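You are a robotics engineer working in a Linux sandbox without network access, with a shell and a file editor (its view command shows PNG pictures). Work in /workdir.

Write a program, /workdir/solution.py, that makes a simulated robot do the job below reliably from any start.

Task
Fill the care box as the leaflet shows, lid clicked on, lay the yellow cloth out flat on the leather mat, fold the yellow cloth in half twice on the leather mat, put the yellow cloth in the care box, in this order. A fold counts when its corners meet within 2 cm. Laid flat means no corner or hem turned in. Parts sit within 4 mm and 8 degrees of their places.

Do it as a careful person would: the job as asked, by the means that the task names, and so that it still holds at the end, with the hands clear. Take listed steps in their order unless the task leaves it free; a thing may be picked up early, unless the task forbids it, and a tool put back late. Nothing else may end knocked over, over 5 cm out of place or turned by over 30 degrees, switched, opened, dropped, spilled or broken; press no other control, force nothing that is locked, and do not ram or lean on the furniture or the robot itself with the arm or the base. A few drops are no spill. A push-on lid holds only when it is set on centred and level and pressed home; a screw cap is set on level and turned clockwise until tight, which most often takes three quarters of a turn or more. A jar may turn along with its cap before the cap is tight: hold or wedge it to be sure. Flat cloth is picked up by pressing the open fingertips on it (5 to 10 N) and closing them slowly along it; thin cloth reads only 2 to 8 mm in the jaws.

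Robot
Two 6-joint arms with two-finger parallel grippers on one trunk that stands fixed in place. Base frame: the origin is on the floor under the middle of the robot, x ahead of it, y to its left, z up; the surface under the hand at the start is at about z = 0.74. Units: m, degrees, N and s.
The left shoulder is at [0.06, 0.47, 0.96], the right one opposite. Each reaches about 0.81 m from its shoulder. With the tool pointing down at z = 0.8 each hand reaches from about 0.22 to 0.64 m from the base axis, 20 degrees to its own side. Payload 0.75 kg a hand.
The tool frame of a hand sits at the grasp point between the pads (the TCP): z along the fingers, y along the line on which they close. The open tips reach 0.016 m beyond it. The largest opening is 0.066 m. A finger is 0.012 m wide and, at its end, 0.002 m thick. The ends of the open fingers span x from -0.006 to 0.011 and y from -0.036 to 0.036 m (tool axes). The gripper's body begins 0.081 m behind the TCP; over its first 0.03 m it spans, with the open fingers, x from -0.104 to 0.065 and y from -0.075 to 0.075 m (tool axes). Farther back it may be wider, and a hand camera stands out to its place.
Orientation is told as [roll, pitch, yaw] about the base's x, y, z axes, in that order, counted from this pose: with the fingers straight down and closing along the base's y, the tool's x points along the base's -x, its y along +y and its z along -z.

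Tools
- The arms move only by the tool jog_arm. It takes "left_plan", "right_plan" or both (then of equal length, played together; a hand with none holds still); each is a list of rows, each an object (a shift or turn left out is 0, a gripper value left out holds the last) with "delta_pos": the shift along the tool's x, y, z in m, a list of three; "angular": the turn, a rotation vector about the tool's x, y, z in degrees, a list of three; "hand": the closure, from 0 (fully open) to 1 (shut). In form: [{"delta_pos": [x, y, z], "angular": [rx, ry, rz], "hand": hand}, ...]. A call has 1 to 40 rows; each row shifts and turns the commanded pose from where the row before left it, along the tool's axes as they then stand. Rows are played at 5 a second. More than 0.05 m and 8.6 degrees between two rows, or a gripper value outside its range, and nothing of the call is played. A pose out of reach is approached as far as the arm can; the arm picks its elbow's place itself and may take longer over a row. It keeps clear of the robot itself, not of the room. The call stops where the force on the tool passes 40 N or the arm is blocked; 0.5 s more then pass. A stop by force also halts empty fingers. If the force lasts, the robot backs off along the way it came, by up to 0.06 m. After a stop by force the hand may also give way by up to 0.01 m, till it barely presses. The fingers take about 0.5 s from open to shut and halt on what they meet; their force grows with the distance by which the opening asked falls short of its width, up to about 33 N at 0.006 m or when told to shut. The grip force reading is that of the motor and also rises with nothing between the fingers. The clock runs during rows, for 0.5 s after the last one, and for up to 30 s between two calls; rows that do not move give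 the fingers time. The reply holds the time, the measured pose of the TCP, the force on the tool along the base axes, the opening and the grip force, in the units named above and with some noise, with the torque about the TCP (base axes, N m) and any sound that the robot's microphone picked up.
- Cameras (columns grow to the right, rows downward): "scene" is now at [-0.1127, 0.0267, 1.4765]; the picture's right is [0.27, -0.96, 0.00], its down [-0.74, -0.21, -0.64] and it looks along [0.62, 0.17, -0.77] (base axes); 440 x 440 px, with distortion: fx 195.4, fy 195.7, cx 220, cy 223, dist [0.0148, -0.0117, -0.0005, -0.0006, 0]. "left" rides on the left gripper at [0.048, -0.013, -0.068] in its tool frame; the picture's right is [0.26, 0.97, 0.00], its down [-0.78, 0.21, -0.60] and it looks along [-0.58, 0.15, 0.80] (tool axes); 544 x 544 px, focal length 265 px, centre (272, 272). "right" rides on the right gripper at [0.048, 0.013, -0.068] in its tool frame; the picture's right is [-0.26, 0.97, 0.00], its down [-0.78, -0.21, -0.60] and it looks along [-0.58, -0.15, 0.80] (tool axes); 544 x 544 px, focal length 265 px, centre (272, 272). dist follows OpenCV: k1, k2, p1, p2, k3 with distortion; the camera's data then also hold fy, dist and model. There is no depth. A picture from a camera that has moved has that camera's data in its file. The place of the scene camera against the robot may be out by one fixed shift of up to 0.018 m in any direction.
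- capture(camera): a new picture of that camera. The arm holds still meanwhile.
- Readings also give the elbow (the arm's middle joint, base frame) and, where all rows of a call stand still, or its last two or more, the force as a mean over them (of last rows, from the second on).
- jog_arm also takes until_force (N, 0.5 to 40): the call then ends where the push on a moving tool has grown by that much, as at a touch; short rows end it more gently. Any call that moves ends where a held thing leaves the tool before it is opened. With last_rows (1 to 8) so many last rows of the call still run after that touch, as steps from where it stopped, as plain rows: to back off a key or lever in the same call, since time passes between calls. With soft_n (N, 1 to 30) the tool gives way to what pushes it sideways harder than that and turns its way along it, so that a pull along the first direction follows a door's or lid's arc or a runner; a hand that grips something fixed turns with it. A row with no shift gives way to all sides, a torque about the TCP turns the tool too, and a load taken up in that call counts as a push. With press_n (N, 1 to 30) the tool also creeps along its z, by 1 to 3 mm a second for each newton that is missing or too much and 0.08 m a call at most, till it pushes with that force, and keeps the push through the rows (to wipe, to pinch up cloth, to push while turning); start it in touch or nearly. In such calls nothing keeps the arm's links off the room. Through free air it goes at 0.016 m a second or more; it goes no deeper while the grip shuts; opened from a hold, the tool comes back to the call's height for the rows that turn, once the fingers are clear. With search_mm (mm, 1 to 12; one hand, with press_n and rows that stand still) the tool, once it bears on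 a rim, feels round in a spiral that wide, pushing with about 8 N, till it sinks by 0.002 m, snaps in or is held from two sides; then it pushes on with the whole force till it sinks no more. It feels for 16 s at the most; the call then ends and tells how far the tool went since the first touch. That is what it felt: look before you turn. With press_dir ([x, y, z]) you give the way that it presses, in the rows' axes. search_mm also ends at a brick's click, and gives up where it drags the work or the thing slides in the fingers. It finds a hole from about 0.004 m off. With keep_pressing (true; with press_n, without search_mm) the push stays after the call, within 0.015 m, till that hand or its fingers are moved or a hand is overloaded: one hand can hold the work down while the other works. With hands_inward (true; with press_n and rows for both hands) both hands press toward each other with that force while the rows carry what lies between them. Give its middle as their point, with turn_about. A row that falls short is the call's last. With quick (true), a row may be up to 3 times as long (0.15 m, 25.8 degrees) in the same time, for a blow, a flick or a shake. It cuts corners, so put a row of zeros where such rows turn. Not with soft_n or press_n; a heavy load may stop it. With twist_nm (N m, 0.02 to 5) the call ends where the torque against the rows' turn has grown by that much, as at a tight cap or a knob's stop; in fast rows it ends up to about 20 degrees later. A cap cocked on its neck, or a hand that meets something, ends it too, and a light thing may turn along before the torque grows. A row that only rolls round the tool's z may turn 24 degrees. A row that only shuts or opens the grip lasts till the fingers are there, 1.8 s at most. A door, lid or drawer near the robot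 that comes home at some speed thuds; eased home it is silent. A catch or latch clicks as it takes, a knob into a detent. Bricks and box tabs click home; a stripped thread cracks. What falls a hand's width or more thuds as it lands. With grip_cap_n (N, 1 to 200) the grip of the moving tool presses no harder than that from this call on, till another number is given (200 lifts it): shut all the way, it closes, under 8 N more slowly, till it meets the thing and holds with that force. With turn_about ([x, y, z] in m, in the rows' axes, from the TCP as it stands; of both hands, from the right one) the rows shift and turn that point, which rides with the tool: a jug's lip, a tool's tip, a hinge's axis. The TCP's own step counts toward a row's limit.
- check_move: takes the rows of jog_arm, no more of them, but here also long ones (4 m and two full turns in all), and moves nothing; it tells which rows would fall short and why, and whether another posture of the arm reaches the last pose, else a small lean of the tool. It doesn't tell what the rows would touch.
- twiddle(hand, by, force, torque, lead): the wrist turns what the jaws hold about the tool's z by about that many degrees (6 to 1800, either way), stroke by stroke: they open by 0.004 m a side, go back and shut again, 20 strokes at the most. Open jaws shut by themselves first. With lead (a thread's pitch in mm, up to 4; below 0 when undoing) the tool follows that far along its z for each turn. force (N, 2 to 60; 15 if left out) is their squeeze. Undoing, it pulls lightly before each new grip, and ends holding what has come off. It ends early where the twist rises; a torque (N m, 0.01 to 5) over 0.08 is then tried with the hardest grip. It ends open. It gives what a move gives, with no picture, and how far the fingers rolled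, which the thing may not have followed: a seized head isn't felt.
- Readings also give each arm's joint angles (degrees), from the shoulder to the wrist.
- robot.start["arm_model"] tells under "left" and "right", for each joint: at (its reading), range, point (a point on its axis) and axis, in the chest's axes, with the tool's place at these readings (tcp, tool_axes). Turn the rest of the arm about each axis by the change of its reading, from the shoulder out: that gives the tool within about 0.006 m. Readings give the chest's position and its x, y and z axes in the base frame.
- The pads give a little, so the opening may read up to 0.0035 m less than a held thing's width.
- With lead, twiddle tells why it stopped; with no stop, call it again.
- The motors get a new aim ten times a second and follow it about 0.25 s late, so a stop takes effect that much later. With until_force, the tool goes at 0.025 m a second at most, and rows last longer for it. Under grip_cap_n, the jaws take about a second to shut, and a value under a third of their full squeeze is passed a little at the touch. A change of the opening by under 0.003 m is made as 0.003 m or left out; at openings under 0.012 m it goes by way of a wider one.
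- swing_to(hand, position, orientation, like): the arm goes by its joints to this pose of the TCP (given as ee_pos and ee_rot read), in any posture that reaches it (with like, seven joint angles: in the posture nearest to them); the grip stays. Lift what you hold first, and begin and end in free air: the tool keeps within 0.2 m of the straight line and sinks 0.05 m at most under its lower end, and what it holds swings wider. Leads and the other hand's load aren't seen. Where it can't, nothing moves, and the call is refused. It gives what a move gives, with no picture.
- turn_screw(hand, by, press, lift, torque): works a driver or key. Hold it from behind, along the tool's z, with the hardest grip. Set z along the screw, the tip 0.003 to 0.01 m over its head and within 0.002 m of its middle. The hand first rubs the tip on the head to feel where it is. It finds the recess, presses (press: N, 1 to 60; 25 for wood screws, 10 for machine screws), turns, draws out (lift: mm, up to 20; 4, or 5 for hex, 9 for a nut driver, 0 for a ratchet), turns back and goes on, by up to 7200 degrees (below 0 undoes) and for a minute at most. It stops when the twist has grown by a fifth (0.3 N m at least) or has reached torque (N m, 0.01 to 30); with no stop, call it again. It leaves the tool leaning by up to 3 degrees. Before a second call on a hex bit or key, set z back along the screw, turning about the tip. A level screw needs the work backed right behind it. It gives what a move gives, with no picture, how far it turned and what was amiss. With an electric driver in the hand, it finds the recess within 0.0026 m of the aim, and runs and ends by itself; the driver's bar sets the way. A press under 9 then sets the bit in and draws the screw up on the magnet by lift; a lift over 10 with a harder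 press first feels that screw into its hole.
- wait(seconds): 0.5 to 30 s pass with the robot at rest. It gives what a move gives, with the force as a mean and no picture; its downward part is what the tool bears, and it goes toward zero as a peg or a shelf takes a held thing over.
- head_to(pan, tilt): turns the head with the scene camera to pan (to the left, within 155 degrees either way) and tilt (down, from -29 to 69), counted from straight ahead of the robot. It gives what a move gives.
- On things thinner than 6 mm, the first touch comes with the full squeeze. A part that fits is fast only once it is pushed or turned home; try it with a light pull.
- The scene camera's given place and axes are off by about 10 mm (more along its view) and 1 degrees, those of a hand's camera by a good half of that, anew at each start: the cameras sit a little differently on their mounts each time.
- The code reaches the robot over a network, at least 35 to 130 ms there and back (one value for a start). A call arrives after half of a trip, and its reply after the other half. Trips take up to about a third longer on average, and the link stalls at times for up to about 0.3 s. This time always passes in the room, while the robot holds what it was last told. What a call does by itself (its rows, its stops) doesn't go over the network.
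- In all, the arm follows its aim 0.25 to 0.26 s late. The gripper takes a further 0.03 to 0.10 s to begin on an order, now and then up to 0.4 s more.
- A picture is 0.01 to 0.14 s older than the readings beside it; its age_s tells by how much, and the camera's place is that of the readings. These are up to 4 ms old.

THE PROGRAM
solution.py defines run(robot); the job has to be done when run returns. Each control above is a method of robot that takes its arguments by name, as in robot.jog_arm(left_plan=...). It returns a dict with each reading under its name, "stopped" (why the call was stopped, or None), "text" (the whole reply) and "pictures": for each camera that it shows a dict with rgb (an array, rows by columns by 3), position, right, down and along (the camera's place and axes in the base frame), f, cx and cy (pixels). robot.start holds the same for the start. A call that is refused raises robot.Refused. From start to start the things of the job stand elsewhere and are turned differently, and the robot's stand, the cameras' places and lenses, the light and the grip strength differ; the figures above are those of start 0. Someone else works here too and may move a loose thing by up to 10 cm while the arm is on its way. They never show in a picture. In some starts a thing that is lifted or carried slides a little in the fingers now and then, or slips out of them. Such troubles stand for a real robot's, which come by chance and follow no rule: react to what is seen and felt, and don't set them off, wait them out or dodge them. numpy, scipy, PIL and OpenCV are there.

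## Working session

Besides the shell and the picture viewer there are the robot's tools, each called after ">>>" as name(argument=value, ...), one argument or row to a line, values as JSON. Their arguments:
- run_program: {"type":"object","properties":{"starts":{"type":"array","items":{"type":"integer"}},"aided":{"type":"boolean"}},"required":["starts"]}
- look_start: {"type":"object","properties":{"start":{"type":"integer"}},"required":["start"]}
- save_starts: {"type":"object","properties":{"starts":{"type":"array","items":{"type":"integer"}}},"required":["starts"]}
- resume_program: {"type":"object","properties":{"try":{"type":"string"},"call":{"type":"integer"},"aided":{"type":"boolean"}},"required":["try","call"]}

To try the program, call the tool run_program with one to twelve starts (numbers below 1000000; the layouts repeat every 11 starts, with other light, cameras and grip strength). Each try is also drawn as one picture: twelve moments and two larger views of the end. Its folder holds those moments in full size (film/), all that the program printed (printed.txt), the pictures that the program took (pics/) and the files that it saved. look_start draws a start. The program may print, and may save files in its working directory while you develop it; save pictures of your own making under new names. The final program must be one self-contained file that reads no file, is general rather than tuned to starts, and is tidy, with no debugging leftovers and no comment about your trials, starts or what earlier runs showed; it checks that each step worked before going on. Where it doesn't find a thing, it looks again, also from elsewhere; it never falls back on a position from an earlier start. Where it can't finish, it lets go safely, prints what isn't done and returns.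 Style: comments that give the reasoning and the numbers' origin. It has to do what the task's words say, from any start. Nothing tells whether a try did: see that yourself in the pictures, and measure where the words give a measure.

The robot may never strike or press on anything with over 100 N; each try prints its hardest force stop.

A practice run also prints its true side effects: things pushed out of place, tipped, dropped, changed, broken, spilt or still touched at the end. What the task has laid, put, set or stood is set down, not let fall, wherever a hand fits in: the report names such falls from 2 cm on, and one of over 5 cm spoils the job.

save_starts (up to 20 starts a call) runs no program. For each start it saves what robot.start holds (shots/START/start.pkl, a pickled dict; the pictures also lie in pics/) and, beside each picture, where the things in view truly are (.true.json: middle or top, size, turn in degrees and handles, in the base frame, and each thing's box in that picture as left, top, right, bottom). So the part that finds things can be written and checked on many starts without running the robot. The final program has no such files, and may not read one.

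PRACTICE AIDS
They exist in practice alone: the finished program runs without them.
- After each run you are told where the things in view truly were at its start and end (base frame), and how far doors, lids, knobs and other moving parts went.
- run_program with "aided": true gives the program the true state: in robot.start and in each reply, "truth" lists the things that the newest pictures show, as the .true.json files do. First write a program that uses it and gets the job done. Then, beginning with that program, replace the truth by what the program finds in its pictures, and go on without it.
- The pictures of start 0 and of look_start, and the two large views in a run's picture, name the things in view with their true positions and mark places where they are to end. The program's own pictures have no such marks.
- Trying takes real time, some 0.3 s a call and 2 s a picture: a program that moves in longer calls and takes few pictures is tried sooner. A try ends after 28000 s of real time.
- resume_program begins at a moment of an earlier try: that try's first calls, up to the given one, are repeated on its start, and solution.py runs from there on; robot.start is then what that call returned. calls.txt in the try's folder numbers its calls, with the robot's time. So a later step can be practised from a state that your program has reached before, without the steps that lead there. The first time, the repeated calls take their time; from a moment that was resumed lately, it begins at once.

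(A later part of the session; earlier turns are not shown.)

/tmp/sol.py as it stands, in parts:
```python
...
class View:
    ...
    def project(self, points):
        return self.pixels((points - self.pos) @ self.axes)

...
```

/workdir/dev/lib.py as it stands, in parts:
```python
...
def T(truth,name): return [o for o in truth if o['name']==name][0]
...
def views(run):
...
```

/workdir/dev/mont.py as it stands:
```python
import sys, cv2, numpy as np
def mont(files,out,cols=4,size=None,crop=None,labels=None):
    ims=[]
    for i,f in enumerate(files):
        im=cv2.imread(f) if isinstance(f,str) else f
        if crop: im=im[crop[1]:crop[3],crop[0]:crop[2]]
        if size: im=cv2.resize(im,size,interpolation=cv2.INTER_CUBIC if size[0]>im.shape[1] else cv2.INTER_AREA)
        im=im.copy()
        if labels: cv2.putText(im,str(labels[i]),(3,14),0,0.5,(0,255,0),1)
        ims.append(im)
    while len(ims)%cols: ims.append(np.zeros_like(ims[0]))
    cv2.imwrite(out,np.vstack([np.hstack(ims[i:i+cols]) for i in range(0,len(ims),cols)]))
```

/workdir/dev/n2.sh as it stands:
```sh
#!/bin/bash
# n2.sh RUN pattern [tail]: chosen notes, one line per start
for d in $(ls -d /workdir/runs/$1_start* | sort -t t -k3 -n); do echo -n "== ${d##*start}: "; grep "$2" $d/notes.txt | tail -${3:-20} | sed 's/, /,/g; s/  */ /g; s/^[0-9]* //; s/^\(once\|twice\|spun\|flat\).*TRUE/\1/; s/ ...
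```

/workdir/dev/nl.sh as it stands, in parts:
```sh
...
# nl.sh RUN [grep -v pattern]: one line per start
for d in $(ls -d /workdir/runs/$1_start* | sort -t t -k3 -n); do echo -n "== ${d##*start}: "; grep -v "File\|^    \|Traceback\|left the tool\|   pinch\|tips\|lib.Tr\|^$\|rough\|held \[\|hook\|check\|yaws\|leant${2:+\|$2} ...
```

```bash
cd /workdir && for s in 2 5 9 16 23 24 25 26 27 29 31 32; do echo "== $s"; awk '/PACKET/{p=1} p' runs/166_start$s/notes.txt | sed 's/, /,/g; s/  */ /g' | cut -c1-100 | grep -v 'crease 0\|pin \|^$\|pinch\|hidden' | tr '\n' '|'; echo; grep -h 'again' runs/166_start$s/printed.txt; done; cat dev/k5.py
```

```text
== 2
208 PACKET False 325.5|210 rough [0.411 0.296 0.747] 0.27 False|213 tip left [488.0,371.0] -131|219 width 0.0021|222 trailed 353|223 P trail A [463,-35] D [-97,161] CB [-10,175] 782|226 tip right [469.0,-35.0] 94|234 width 0.0022|240 P triangle A [289,-52] D [194,178] CB [-183,197] 780|244 tip left [489.0,123.0] -179|252 width 0.0019|253 P apex A [289,-53] D [190,163] CB [-129,222] 777|253 yaws {'left': -45,'right': 45}|257 lying 0.32|262 lying 0.34|267 lying 0.32|268 the cloth did not open; trying again|277 rough [0.374 0.188 0.747] 0.43 False|280 tip left [433.0,342.0] -127|295 width 0.0029|298 trailed 257|299 P trail A [399,125] D [8,211] B [-6,14,8] C [24,241,18] 790|305 tip left [413.0,63.0] 72|320 width 0.0032|323 trailed 253|324 P trail A [421,296] D [23,-220] B [-39,-15,-3] C [-4,-213,-3] 788|330 tip left [457.0,63.0] 102|339 width 0.0021|342 trailed 310|343 P trail A [427,197] D [-14,149] CB [17,174] 780|343 time up|
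== 5
263 PACKET False 404.9|265 rough [0.403 0.261 0.747] 0.25 False|268 tip left [478.0,349.0] -121|275 width 0.0032|278 trailed 143|279 P trail A [412,347] D [-2,-7] B [-1,5,7] C [13,-39,-17] 796|285 tip left [393.0,185.0] 82|293 width 0.0032|296 trailed 136|297 P trail A [383,204] D [6,6] B [21,-26,5] C [2,38,20] 786|303 tip left [409.0,181.0] 81|317 width 0.0022|320 trailed 168|321 P trail A [431,329] D [-10,-87] B [-39,20,34] C [17,-75,11] 790|327 tip left [435.0,148.0] 94|343 width 0.0083|346 trailed 203|347 P trail A [408,140] D [-55,178] B [45,-23,3] C [-81,94,3] 784|350 the cloth stays tangled; trying again|356 rough [0.424 0.246 0.747] 0.34 False|359 tip left [426.0,374.0] -128|362 time up|
== 9
233 PACKET True 354.8|235 rough [0.382 0.251 0.748] 0.26 False|238 tip left [455.0,328.0] -130|246 width 0.002|249 trailed 341|250 P trail A [429,-24] D [-29,154] CB [-9,181] 784|253 tip right [430.0,-21.0] 104|261 width 0.002|267 P triangle A [269,-73] D [191,175] CB [-198,190] 771|271 tip left [484.0,126.0] -176|279 width 0.002|280 P apex A [268,-73] D [195,174] CB [-143,202] 768|280 yaws {'left': -45,'right': 45}|284 lying 0.29|289 lying 0.29|294 lying 0.29|295 the cloth did not open; trying again|304 rough [0.379 0.175 0.748] 0.37 False|307 tip left [460.0,289.0] -135|315 width 0.002|318 trailed 329|319 P trail A [431,149] D [-14,190] CB [-2,200] 797|325 tip left [423.0,-10.0] 90|331 width 0.0017|334 trailed 292|335 P trail A [354,101] D [130,-30] CB [4,-213] 776|338 tip right [464.0,39.0] 78|346 width 0.002|347 time up|
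== 16
235 PACKET False 350.1|237 rough [0.39 0.252 0.747] 0.25 False|240 tip left [450.0,344.0] -119|248 width 0.0026|251 trailed 161|252 P trail A [409,338] D [-1,-80] B [-8,12,3] C [0,-2,38] 787|258 tip left [436.0,157.0] 94|266 width 0.0033|269 trailed 122|270 P trail A [393,193] D [-15,47] B [33,-6,0] C [41,9,6] 791|276 tip left [432.0,191.0] 102|284 width 0.0026|287 trailed 227|288 P trail A [408,189] D [4,-15] CB [-20,3] 794|294 tip left [468.0,95.0] 98|302 width 0.003|305 trailed 203|306 P trail A [443,220] D [-51,55] B [8,-105,0] C [35,-80,2] 791|309 the cloth stays tangled; trying again|315 rough [0.434 0.239 0.747] 0.3 False|318 tip left [413.0,334.0] -90|325 width 0.0026|328 trailed 188|329 P trail A [421,274] D [-19,-23] B [-36,-129,0] C [50,-142,29] 783|335 tip left [480.0,131.0] 123|343 width 0.0019|346 trailed 238|347 P trail A [444,76] D [-57,137] B [-92,106,-10] C [-36,216,39] 798|353 tip left [451.0,80.0] 88|356 time up|
== 23
339 PACKET False 512.2|341 rough [0.379 0.259 0.748] 0.27 False|344 tip left [443.0,346.0] -124|351 width 0.0021|354 trailed 312|355 P trail A [395,2] D [57,117] B [43,149,-1] C [29,354,12] 779|361 tip left [395.0,7.0] 111|369 width 0.002|372 trailed 316|373 P trail A [419,295] D [-88,-202] B [-5,-129,-33] C [-29,-308,-33] 776|376 tip right [389.0,-0.0] 88|380 time up|
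== 24
235 PACKET True 358.1|237 rough [0.401 0.245 0.747] 0.25 False|240 tip left [474.0,320.0] -128|248 width 0.0021|251 trailed 367|252 P trail A [473,-48] D [-80,175] CB [8,189] 780|255 tip right [483.0,-49.0] 91|270 width 0.0022|276 P triangle A [292,-35] D [164,149] CB [-207,186] 775|280 tip left [492.0,124.0] -178|288 width 0.0|293 tip left [496.0,103.0] -179|306 width 0.0021|307 P apex A [291,-36] D [184,130] CB [-115,220] 775|307 yaws {'left': -45,'right': 45}|311 lying 0.31|316 lying 0.31|321 lying 0.31|322 the cloth did not open; trying again|331 rough [0.381 0.198 0.747] 0.43 False|334 tip left [439.0,359.0] -126|348 width 0.0021|351 trailed 256|352 P trail A [469,92] D [-144,34] B [-56,-8,14] C [-66,277,18] 787|355 time up|
== 25
205 PACKET True 322.6|207 rough [0.375 0.255 0.747] 0.26 False|210 tip left [430.0,347.0] -105|216 width 0.0027|219 trailed 239|220 P trail A [392,201] D [46,-6] CB [17,-8] 789|226 tip left [409.0,80.0] 82|235 width 0.003|238 trailed 242|239 P trail A [393,243] D [3,35] CB [11,-2] 783|245 tip left [368.0,80.0] 85|253 width 0.0021|256 trailed 362|257 P trail A [392,-53] D [14,179] CB [10,159] 778|260 tip right [390.0,-47.0] 88|267 width 0.0021|273 P triangle A [275,-64] D [189,154] CB [-184,174] 770|277 tip left [468.0,137.0] -175|292 width 0.0021|293 P apex A [274,-65] D [190,170] CB [-107,177] 768|293 yaws {'left': -45,'right': 45}|297 lying 0.35|302 lying 0.35|307 lying 0.36|308 the cloth did not open; trying again|317 rough [0.391 0.194 0.747] 0.4 False|320 tip left [398.0,354.0] -116|328 width 0.0024|331 trailed 270|332 P trail A [388,46] D [59,86] B [60,59,9] C [20,301,50] 796|338 tip left [387.0,49.0] 76|339 time up|
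== 26
222 PACKET True 327.5|224 rough [0.402 0.257 0.748] 0.26 False|227 tip left [473.0,331.0] -125|235 width 0.0032|238 trailed 154|239 P trail A [397,345] D [38,-85] B [40,2,3] C [36,14,26] 787|245 tip left [435.0,165.0] 85|253 width 0.0025|256 trailed 141|257 P trail A [429,199] D [-63,69] B [-8,-20,0] C [9,-22,0] 782|263 tip left [449.0,177.0] 105|271 width 0.0028|274 trailed 245|275 P trail A [479,158] D [-55,-14] CB [0,17] 793|281 tip left [391.0,66.0] 75|289 width 0.0023|292 trailed 245|293 P trail A [385,300] D [-59,-36] CB [-23,33] 793|296 the cloth stays tangled; trying again|302 rough [0.428 0.213 0.748] 0.34 False|305 tip left [471.0,339.0] -135|320 width 0.0021|323 trailed 218|324 P trail A [366,338] D [52,-75] CB [-53,15] 792|330 tip left [455.0,102.0] 101|338 width 0.0035|341 trailed 220|342 P trail A [371,196] D [19,-11] CB [6,-49] 786|348 tip left [384.0,102.0] 99|356 width 0.0018|359 trailed 235|360 P trail A [408,264] D [35,-3] CB [65,-16] 790|360 time up|
== 27
263 PACKET False 402.9|265 rough [0.386 0.244 0.747] 0.25 False|268 tip left [460.0,319.0] -129|276 width 0.0023|279 trailed 285|280 P trail A [410,29] D [15,64] B [-7,66,12] C [20,306,40] 783|286 tip left [413.0,32.0] 97|294 width 0.002|297 trailed 339|298 P trail A [415,340] D [78,-269] CB [104,-147] 776|301 tip right [486.0,-13.0] 106|309 width 0.0021|315 P triangle A [315,291] D [-11,-275] CB [-171,-150] 784|319 tip left [466.0,101.0] 180|327 width 0.0|332 tip left [467.0,87.0] 173|340 width 0.0019|341 P apex A [378,282] D [-73,-271] CB [-167,-139] 778|341 yaws {'left': -45,'right': 45}|342 STOP 342 in row 10 (left hand): the arm was blocked (hand on the other arm)|343 STOP 343 in row 11 (left hand): the arm was blocked|343 the cloth slipped; trying again|351 rough [0.345 0.063 0.747] 0.32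 False|352 time up|
== 29
257 PACKET False 392.6|259 rough [0.422 0.283 0.746] 0.26 False|262 tip left [485.0,354.0] -122|270 width 0.0043|273 trailed 299|274 P trail A [376,21] D [88,160] B [59,125,3] C [43,318,8] 785|280 tip left [382.0,23.0] 106|288 width 0.0019|291 trailed 314|292 P trail A [415,299] D [-37,-87] B [35,-124,-34] C [34,-313,-28] 777|295 tip right [458.0,-7.0] 108|303 width 0.0024|309 P triangle A [261,337] D [178,-185] CB [-162,-198] 772|313 tip left [462.0,138.0] 180|321 width 0.0017|322 P apex A [316,343] D [128,-199] CB [-163,-193] 770|322 yaws {'left': -45,'right': 45}|326 lying 0.29|331 lying 0.31|336 lying 0.32|337 the cloth did not open; trying again|346 rough [0.388 0.188 0.746] 0.38 False|349 tip left [448.0,337.0] -129|361 time up|
== 31
253 PACKET False 366.7|255 rough [0.387 0.264 0.747] 0.26 False|258 tip left [450.0,348.0] -121|265 width 0.002|268 trailed 342|269 P trail A [379,-20] D [100,140] B [30,143,-1] C [46,371,20] 788|272 tip right [380.0,-17.0] 112|279 width 0.0022|285 P triangle A [288,-27] D [177,99] CB [-168,179] 768|289 tip left [478.0,142.0] -175|297 width 0.0014|298 P apex A [287,-28] D [177,108] CB [-131,173] 768|298 yaws {'left': -45,'right': 45}|302 lying 0.34|307 lying 0.35|312 lying 0.34|313 the cloth did not open; trying again|322 rough [0.403 0.2 0.747] 0.45 False|325 tip left [418.0,368.0] -117|344 width 0.0018|347 trailed 314|348 P trail A [392,15] D [11,148] B [54,115,3] C [27,348,26] 776|354 tip left [382.0,10.0] 106|362 width 0.0026|365 trailed 246|366 P trail A [409,292] D [-60,-125] B [-37,-55,-16] C [81,-215,-1] 781|370 time up|
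== 32
212 PACKET True 320.3|214 rough [0.394 0.249 0.747] 0.25 False|217 tip left [467.0,324.0] -129|224 width 0.0021|227 trailed 333|228 P trail A [418,-10] D [12,191] B [-2,127,17] C [3,360,41] 782|231 tip right [392.0,-10.0] 83|239 width 0.0019|245 P triangle A [316,-90] D [133,165] CB [-187,178] 762|249 tip left [491.0,135.0] 178|258 width 0.007|259 P apex A [324,-77] D [129,144] CB [-127,185] 768|259 yaws {'left': -45,'right': 45}|263 lying 0.21|268 lying 0.24|273 lying 0.24|274 the cloth did not open; trying again|283 rough [0.385 0.236 0.747] 0.3 False|286 tip left [407.0,386.0] -105|293 width 0.0022|296 trailed 284|297 P trail A [409,130] D [67,-94] CB [13,-158] 800|303 tip left [477.0,39.0] 113|311 width 0.0019|314 trailed 292|315 P trail A [470,132] D [-54,175] B [-99,-78,12] C [-38,-27,-4] 772|318 tip right [408.0,30.0] 86|326 width 0.003|332 P triangle A [459,96] D [-181,185] CB [189,111] 772|336 tip left [461.0,96.0] -177|341 SHORT [('left',[415.0,89.0,781.0],[412.0,93.0,770.0])]|342 STOP 342 in row 2 (left hand): the force on the tool passed its limit at 40 N (the readings|342 the fingers met something hard; trying again|351 rough [0.319 0.063 0.747] 0.39 False|351 time up|
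"""k5.py RUNS: per run pleat close-ups and the end from above"""
import sys,re; sys.path.insert(0,'/workdir/dev')
from lib import *
ims=[];lab=[];N=int(sys.argv[4]) if len(sys.argv)>4 else 300
for r in [q for a in sys.argv[1].split(',') for q in sorted(glob.glob(f'/workdir/runs/{a}'+('' if '_' in a else '_*')))]:
    n=r.split('/')[-1]; d,V=views(n); tags=[p['tag'] for p in d['pics']]
    for t in sys.argv[2].split(','):
        if t in('end','mid','stowed','turned','once'):
            if 'probe '+t not in tags: ims.append(np.zeros((N,N,3),np.uint8)); lab.append(''); continue
            i=tags.index('probe '+t); c=np.array(T(d['pics'][i]['truth'],'yellow cloth')['centre'])[:2]; v=V(i-1); A=Area(c-0.12,c+0.12,0.24/N)
            im=np.clip(v.flatten(v.rgb,A,0.745),0,255).astype(np.uint8)[::-1,::-1,::-1].copy(); l=t
        elif t.startswith('S'):
            if 'probe '+t[1:] not in tags: ims.append(np.zeros((N,N,3),np.uint8)); lab.append(''); continue
            i=tags.index('probe '+t[1:]); c=V(i).project(np.array([[0.43,0.13,0.8]]))[0].astype(int); im=np.ascontiguousarray(d['pics'][i]['rgb'][c[1]-45:c[1]+45,c[0]-45:c[0]+45,::-1]); l=t
        else:
            wide=t.startswith('W'); t=t[wide:]
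            if 'snap '+t not in tags: ims.append(np.zeros((N,N,3),np.uint8)); lab.append(''); continue
            p=d['pics'][tags.index('snap '+t)]; im=(p['rgb'] if wide else p['rgb'][90:310,190:410])[...,::-1].astype(np.float32)/255
            im=(np.clip(im/np.percentile(im,99.5),0,1)**0.6*255).astype(np.uint8); l=t+' %.1f'%(1000*p['state'][p['cam']+'_width'])
        ims.append(cv2.resize(im,(N,N),interpolation=cv2.INTER_CUBIC if im.shape[0]<N else cv2.INTER_AREA)); lab.append(n.replace('start','')+' '+l)
mont(ims,'/workdir/dev/m.png',cols=int(sys.argv[3]),size=(N,N),labels=lab)
```

```bash
cd /workdir && cat > dev/k9.py <<'E'
import sys,re; sys.path.insert(0,'/workdir/dev')
from lib import *
ims=[];lab=[];N=300
for s in sys.argv[1].split(','):
    n='166_start'+s; d,V=views(n); tags=[p['tag'] for p in d['pics']]
    i=tags.index('probe apex')
    js=[tags.index('probe triangle'),i]+[j for j in range(i+1,len(tags)) if d['pics'][j]['cam']=='scene'][:4]
    for j in js:
        p=d['pics'][j]; c=V(j).project(np.array([[0.40,0.15,0.76]]))[0].astype(int)
        im=np.ascontiguousarray(p['rgb'][c[1]-65:c[1]+65,c[0]-65:c[0]+65,::-1])
        ims.append(cv2.resize(im,(N,N),interpolation=cv2.INTER_CUBIC)); lab.append(s+' '+str(p['tag'])[-8:])
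        t=T(p['truth'],'yellow cloth') if p.get('truth') else None
        if t: print(s,j,[ (k,(np.array(v)*1000).round().astype(int).tolist()) for k,v in t.items() if 'corner' in k])
mont(ims,'/workdir/dev/m.png',cols=6,size=(N,N),labels=lab)
E
python3 dev/k9.py 2,9,24,25
```

```text
2 39 [('corners', [[266, 309, 750], [290, -54, 765], [483, 126, 743], [270, 321, 758]]), ('own_corners', [[289, -52, 779], [453, 124, 742], [270, 321, 758], [483, 126, 743]])]
2 42 [('corners', [[289, -53, 777], [291, -54, 749], [328, 338, 752], [328, 338, 752]]), ('own_corners', [[289, -53, 777], [457, 116, 742], [328, 338, 752], [479, 110, 755]])]
2 43 [('corners', [[221, 312, 775], [223, 46, 778], [429, 53, 743], [432, 339, 744]]), ('own_corners', [[223, 46, 778], [429, 53, 743], [432, 339, 744], [231, 317, 783]])]
2 44 [('corners', [[222, 312, 776], [223, 45, 778], [431, 55, 743], [425, 344, 746]]), ('own_corners', [[223, 45, 778], [431, 55, 743], [425, 344, 746], [232, 318, 783]])]
2 45 [('corners', [[222, 313, 776], [222, 46, 778], [430, 55, 743], [420, 346, 746]]), ('own_corners', [[222, 46, 778], [430, 55, 743], [420, 346, 746], [233, 319, 782]])]
2 46 [('corners', [[324, 328, 752], [316, 46, 744], [431, 57, 743], [424, 345, 743]]), ('own_corners', [[382, 44, 744], [431, 57, 743], [424, 345, 743], [394, 318, 745]])]
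9 41 [('corners', [[281, 316, 753], [269, -73, 745], [429, 62, 747], [470, 136, 745]]), ('own_corners', [[269, -73, 745], [479, 126, 745], [281, 316, 753], [460, 102, 768]])]
9 44 [('corners', [[268, -73, 745], [287, -62, 758], [334, 319, 753], [322, 311, 751]]), ('own_corners', [[268, -73, 745], [477, 117, 760], [334, 319, 753], [463, 101, 763]])]
9 45 [('corners', [[192, 52, 750], [425, 86, 743], [453, 295, 743], [237, 294, 764]]), ('own_corners', [[192, 52, 750], [369, 77, 744], [453, 295, 743], [274, 279, 759]])]
9 46 [('corners', [[193, 49, 754], [426, 78, 744], [453, 293, 743], [239, 292, 763]]), ('own_corners', [[193, 49, 754], [370, 67, 746], [453, 293, 743], [274, 278, 753]])]
9 47 [('corners', [[192, 51, 754], [426, 78, 745], [453, 293, 743], [238, 291, 763]]), ('own_corners', [[192, 51, 754], [370, 66, 746], [453, 293, 743], [274, 278, 753]])]
9 48 [('corners', [[312, 57, 748], [393, 39, 743], [458, 290, 743], [327, 305, 745]]), ('own_corners', [[354, 34, 746], [369, 66, 743], [458, 290, 743], [427, 272, 744]])]
24 42 [('corners', [[276, 312, 743], [292, -51, 750], [439, 64, 743], [370, 244, 744]]), ('own_corners', [[292, -35, 763], [483, 126, 744], [276, 312, 743], [456, 114, 743]])]
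24 46 [('corners', [[290, -51, 746], [305, -44, 744], [376, 318, 744], [376, 318, 744]]), ('own_corners', [[291, -36, 761], [491, 98, 743], [376, 318, 744], [475, 94, 750]])]
24 47 [('corners', [[215, 304, 759], [231, 60, 779], [445, 65, 743], [426, 361, 743]]), ('own_corners', [[241, 71, 781], [445, 65, 743], [426, 361, 743], [243, 302, 746]])]
24 48 [('corners', [[217, 308, 758], [210, 77, 760], [442, 64, 743], [427, 359, 743]]), ('own_corners', [[242, 71, 780], [442, 64, 743], [427, 359, 743], [241, 303, 746]])]
24 49 [('corners', [[221, 312, 764], [220, 65, 762], [446, 69, 743], [424, 363, 743]]), ('own_corners', [[242, 71, 781], [446, 69, 743], [424, 363, 743], [242, 302, 745]])]
24 50 [('corners', [[317, 336, 752], [304, 60, 754], [444, 69, 743], [430, 362, 743]]), ('own_corners', [[403, 61, 760], [444, 69, 743], [430, 362, 743], [393, 304, 750]])]
25 47 [('corners', [[278, 299, 749], [275, -64, 760], [463, 79, 752], [473, 132, 743]]), ('own_corners', [[275, -64, 760], [473, 132, 743], [289, 306, 749], [464, 90, 743]])]
25 50 [('corners', [[274, -65, 758], [278, -64, 744], [359, 316, 750], [335, 306, 755]]), ('own_corners', [[274, -65, 758], [466, 139, 762], [359, 316, 750], [464, 105, 750]])]
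25 51 [('corners', [[233, 302, 753], [217, 51, 772], [491, 104, 743], [405, 353, 749]]), ('own_corners', [[217, 51, 772], [491, 104, 743], [406, 332, 768], [268, 298, 749]])]
25 52 [('corners', [[231, 303, 753], [218, 52, 772], [491, 104, 743], [405, 353, 748]]), ('own_corners', [[218, 52, 772], [491, 104, 743], [407, 332, 766], [266, 298, 747]])]
25 53 [('corners', [[233, 303, 754], [216, 51, 768], [490, 100, 743], [407, 351, 745]]), ('own_corners', [[216, 51, 768], [490, 100, 743], [411, 329, 763], [269, 298, 747]])]
25 54 [('corners', [[323, 317, 752], [355, 54, 756], [476, 59, 751], [403, 350, 743]]), ('own_corners', [[476, 59, 751], [491, 103, 743], [411, 326, 756], [445, 288, 743]])]
```

View /workdir/dev/m.png

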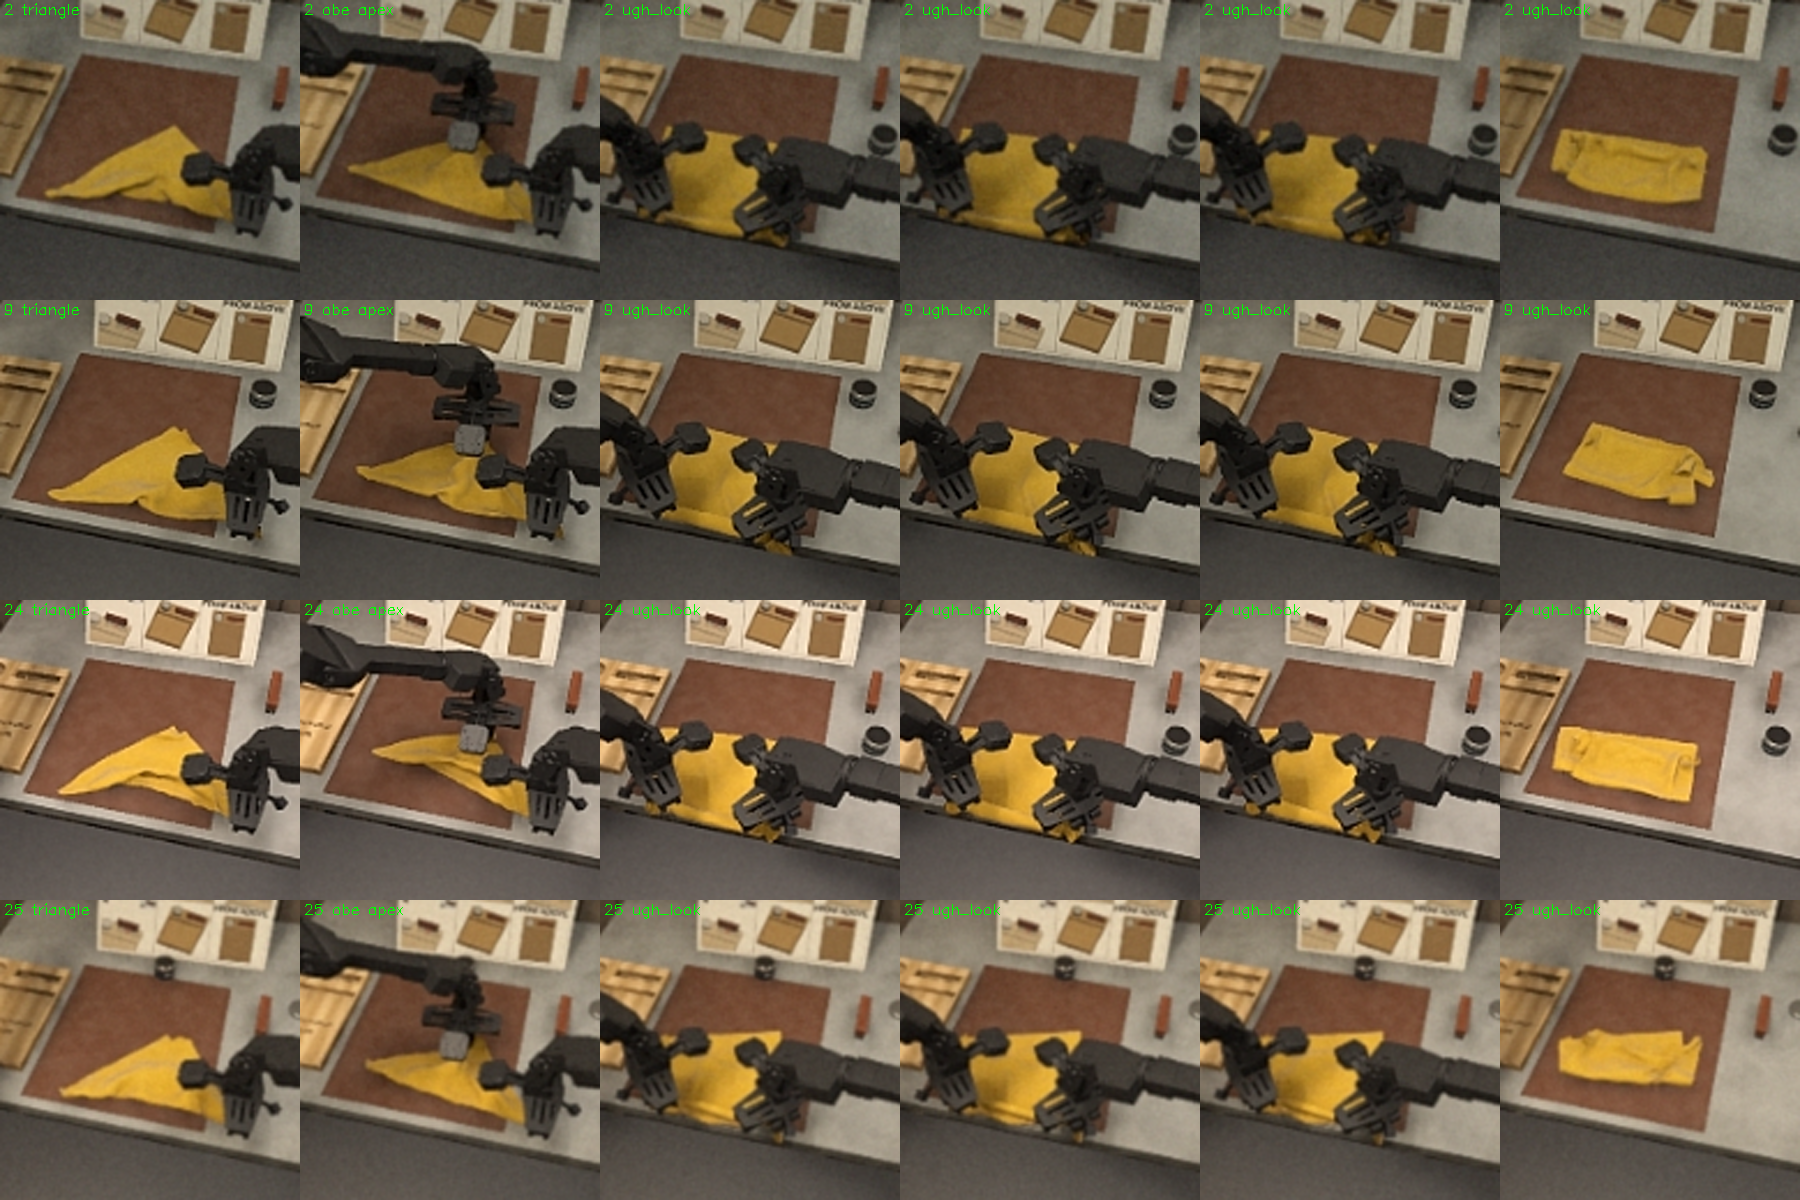

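```bash
cd /workdir && cp src/i_cloth.py dev/i_cloth_166.py && for r in 159 160 161 162 163 164 165; do echo "RUN $r"; dev/n2.sh $r 'P end' 2>/dev/null | cut -c1-90 | grep end; done; grep -n "def leaning" -A28 src/b_motion.py; sed -n '/^FLAT/q;p' runs/166_start23/notes.txt | grep -v pinch | cut -c1-110 | sed -n '8,45p'
```

```text
RUN 159
== 0: end A [461,332] D [-3,-1] B [18,-14,0] C [18,-15,1] 757|
== 2: end A [453,339] D [-2,1] B [5,-3,4] C [10,-5,6] 759|
== 3: end A [463,326] D [-3,-3] B [-11,4,1] C [-7,1,1] 758|
== 5: end A [458,315] D [-3,1] B [0,4,2] C [5,-1,4] 760|
== 6: end A [455,341] D [-5,0] B [4,-1,1] C [7,-8,1] 763|
== 8: end A [447,340] D [-4,0] B [-4,6,3] C [3,-2,1] 765|
== 9: end A [467,336] D [-2,-9] B [-9,11,2] C [-15,6,2] 760|
== 10: end A [472,316] D [-5,0] B [4,-4,0] C [5,-5,1] 758|
== 11: end A [481,323] D [-4,-18] B [3,1,5] C [-20,-11,10] 759|
== 12: end A [458,326] D [-1,-3] B [8,-4,3] C [8,-5,4] 757|
== 16: end A [463,324] D [-3,1] B [2,-3,2] C [5,-6,2] 761|
RUN 160
== 22: end A [460,334] D [-1,0] B [-1,-2,2] C [0,-6,2] 757|
== 23: end A [463,315] D [-2,0] B [-4,-28,2] C [11,-5,1] 763|
== 25: end A [465,336] D [-1,0] B [-63,-60,0] C [6,-33,-1] 759|
== 26: end A [447,316] D [-6,3] B [-18,31,0] C [17,10,1] 785|
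== 28: end A [451,343] D [-3,1] B [3,-1,4] C [12,-11,3] 762|
== 29: end A [470,182] D [-74,85] B [-13,149,-6] C [-10,150,-5] 773|
== 31: end A [461,323] D [-2,-2] B [22,-19,4] C [14,-44,0] 762|
== 33: end A [459,342] D [-3,-1] B [8,-7,1] C [9,-12,1] 763|
RUN 161
== 2: end A [471,272] D [-4,3] B [-10,29,-1] C [-5,25,-1] 763|
== 5: end A [471,327] D [1,-2] B [-66,-30,16] C [19,-102,-1] 769|
== 6: end A [460,306] D [-4,1] B [38,-7,4] C [54,-50,-1] 764|
== 10: end A [465,308] D [-3,3] B [-20,0,3] C [61,-141,-4] 769|
== 16: end A [466,277] D [-3,3] B [-60,19,-1] C [14,31,-1] 765|
RUN 162
RUN 163
== 1: end A [457,340] D [-4,-1] B [11,-6,0] C [16,-11,0] 760|
== 5: end A [429,338] D [-6,1] B [10,14,2] C [20,5,0] 765|
== 9: end A [465,356] D [-2,-3] B [-61,-74,0] C [18,-151,-1] 773|
== 12: end A [460,345] D [-7,3] B [-17,18,3] C [-1,3,5] 765|
== 16: end A [445,316] D [-5,1] B [19,5,4] C [28,-9,1] 765|
== 22: end A [467,316] D [-6,8] B [-5,24,0] C [13,12,-1] 760|
== 23: end A [448,325] D [-3,-4] B [15,15,3] C [23,3,3] 761|
== 25: end A [442,360] D [-2,-5] B [-56,-59,-1] C [8,-10,-1] 763|
== 29: end A [458,308] D [0,-2] B [-64,-88,18] C [-70,-181,-2] 770|
== 31: end A [467,315] D [-4,-4] B [18,6,0] C [14,4,6] 760|
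RUN 164
== 1: end A [457,333] D [-3,-1] B [-12,1,3] C [-9,-3,3] 758|end A [469,109] D [-6,-3] B [1
== 5: end A [459,346] D [-4,-2] B [-27,1,-1] C [-31,-5,-2] 760|end A [470,98] D [1,4] B [2
== 9: end A [447,343] D [-2,-3] B [-7,1,3] C [-9,-35,28] 771|end A [458,107] D [-4,4] B [1
== 16: end A [449,339] D [-4,1] B [-20,-22,32] C [-31,-44,32] 778|end A [457,102] D [-2,4]
== 22: end A [438,343] D [-4,-1] B [-1,-1,-2] C [-7,-8,11] 761|end A [428,74] D [59,49] B 
== 23: end A [452,335] D [-7,1] B [1,1,8] C [-3,-18,10] 766|end A [477,117] D [-10,0] B [9
== 25: end A [456,321] D [-4,-2] B [-16,2,2] C [-22,-19,23] 778|end A [480,117] D [-5,-1] 
== 29: end A [451,327] D [-3,1] B [-11,-36,13] C [-27,-7,24] 787|end A [473,155] D [0,3] B
== 31: end A [447,337] D [-4,0] B [-44,-29,0] C [-12,-30,33] 777|end A [480,159] D [-2,5] 
RUN 165
== 2: end A [457,332] D [-8,6] B [-25,16,19] C [-10,-9,4] 773|
== 5: end A [448,347] D [-5,0] B [-15,9,4] C [-11,-24,1] 767|
== 9: end A [461,321] D [-4,-3] B [-13,0,1] C [-15,-17,10] 764|
== 16: end A [447,343] D [-3,-2] B [-21,10,9] C [-27,-19,4] 769|
== 23: end A [447,335] D [-6,1] B [-16,11,2] C [-17,-10,6] 774|
== 25: end A [456,339] D [-3,-4] B [-26,8,5] C [-29,-81,2] 764|
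== 26: end A [458,323] D [-3,0] B [-9,-5,4] C [-6,-23,1] 763|
== 27: end A [435,355] D [-3,-4] B [-15,6,10] C [-13,-24,32] 777|
== 29: end A [447,340] D [-5,1] B [-16,14,4] C [-7,-62,12] 774|
== 31: end A [461,342] D [-2,-6] B [-17,3,2] C [-31,-29,27] 779|
== 32: end A [448,331] D [-3,-4] B [-6,3,11] C [-21,-71,6] 778|
74:    def leaning(self, tip, yaw, level=False, least=0.0, reach=REACH):
75-        """The most upright tool axes that bring the fingertips to `tip`.
76-
77-        With `level` the hand leans about its closing line only, so that both
78-        fingertips are equally high.
79-        """
80-        toward = self.outward(tip)
81-        if level:
82-            toward = yaw if abs(wrap(yaw - toward)) <= 90 else yaw + 180
83-        for tilt in np.arange(least, 70, 1.0):
84-            axes = attitude(yaw, tilt, toward)
85-            pos = tip - TIP * axes[:, 2]
86-            if self.stretch(pos, axes) <= reach and self.inverse(pos, axes)[1] < 67:
87-                break
88-        return axes
89-
90-
91-class Body:
92-    """Moves the hands between true poses.
93-
94-    jog_arm takes steps from the commanded pose, so that pose is tracked here.
95-    Each joint's command leads the way it goes by its friction (`lead`, -1 to 1),
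96-    and carries a `trim` for what the readings show to be left over.
97-    """
98-
99-    def __init__(self, robot):
100-        self.robot = robot
101-        self.state, self.heard, self.short = robot.start, "", False
102-        self.arms = {h: Arm(h, robot.start) for h in HANDS}
67    lying 0.66
77    hidden
94    hidden
97 flat 0.927 [283, 283, 256, 286] [388, 396] [100, 109, 117, 104] [421, 173] -3 TRUE 0.93 z763 [230, 279, 285
118    hidden
121 taut 0.934 [285, 287, 264, 288] [386, 408] [104, 107, 111, 103] [430, 175] 0 TRUE 0.94 z763 [364, 411]
141    hidden
144 taut 0.919 [286, 288, 263, 286] [383, 410] [104, 106, 96, 103] [433, 170] 0 TRUE 0.91 z764 [362, 412]
146 rough [0.431 0.172 0.748] 0.94 False
155    tips [[294.0, 33.0], [289.0, 319.0], [584.0, 25.0]]
158    take left [289.0, 319.0] True [7, -91]
164 STOP 164 in row 6 (left hand): the held thing left the tool
165    width 0.0018
168    take right [294.0, 30.0] True [5, 90]
176    width 0.0021
176    yaws {'right': np.float64(90.0), 'left': np.float64(-90.0)}
180    lying 0.56
190    hidden
206    hidden
209 flat 0.973 [288, 288, 292, 288] [406, 411] [107, 104, 99, 97] [426, 170] 0 TRUE 0.98 z747 [289, 290, 292, 
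230    hidden
233 taut 0.972 [286, 291, 291, 288] [405, 413] [109, 109, 98, 97] [434, 174] 1 TRUE 0.98 z748 [407, 416]
233 FLAT 356.2
244    width 0.002
258    width 0.002
260    P up A [425, 319] D [-1, 3] CB [-14, 1] 909
262    q [[-39, 14, -13], [-1, 23, -28]] [749, 755]
272 once 0.487 [142, 292, 145, 286] [324, 321] [92, 106, 110, 97] [386, 179] 1 TRUE 0.5 z756 [4, 7]
273    P once A [454, 320] D [-5, 5] CB [-1, 4] 756
293    width 0.0034
295    P shut A [457, 316] D [-6, 6] CB [2, -1] 762
300    P landed A [456, 314] D [-5, 6] B [-41, -71, 30] C [-37, -71, 28] 785
304    EDGE -2.7 1.5 -3.7
316    P mid A [456, 314] D [-5, 6] B [-14, 24, 0] C [-18, -1, 11] 789
316 laid 0.247 [147, 159, 133, 133] [201, 202] [108, 99, 109, 98] [382, 255] 5 TRUE 0.26 z789 [8, 15, 18, 20, 
322    pin [ 3. 12.  5.] 44
338    crease 0.042
338 twice 0.260 [147, 146, 139, 151] [211, 201] [100, 91, 125, 111] [381, 259] 2 TRUE 0.27 z762 [8, 16, 18, 20
```

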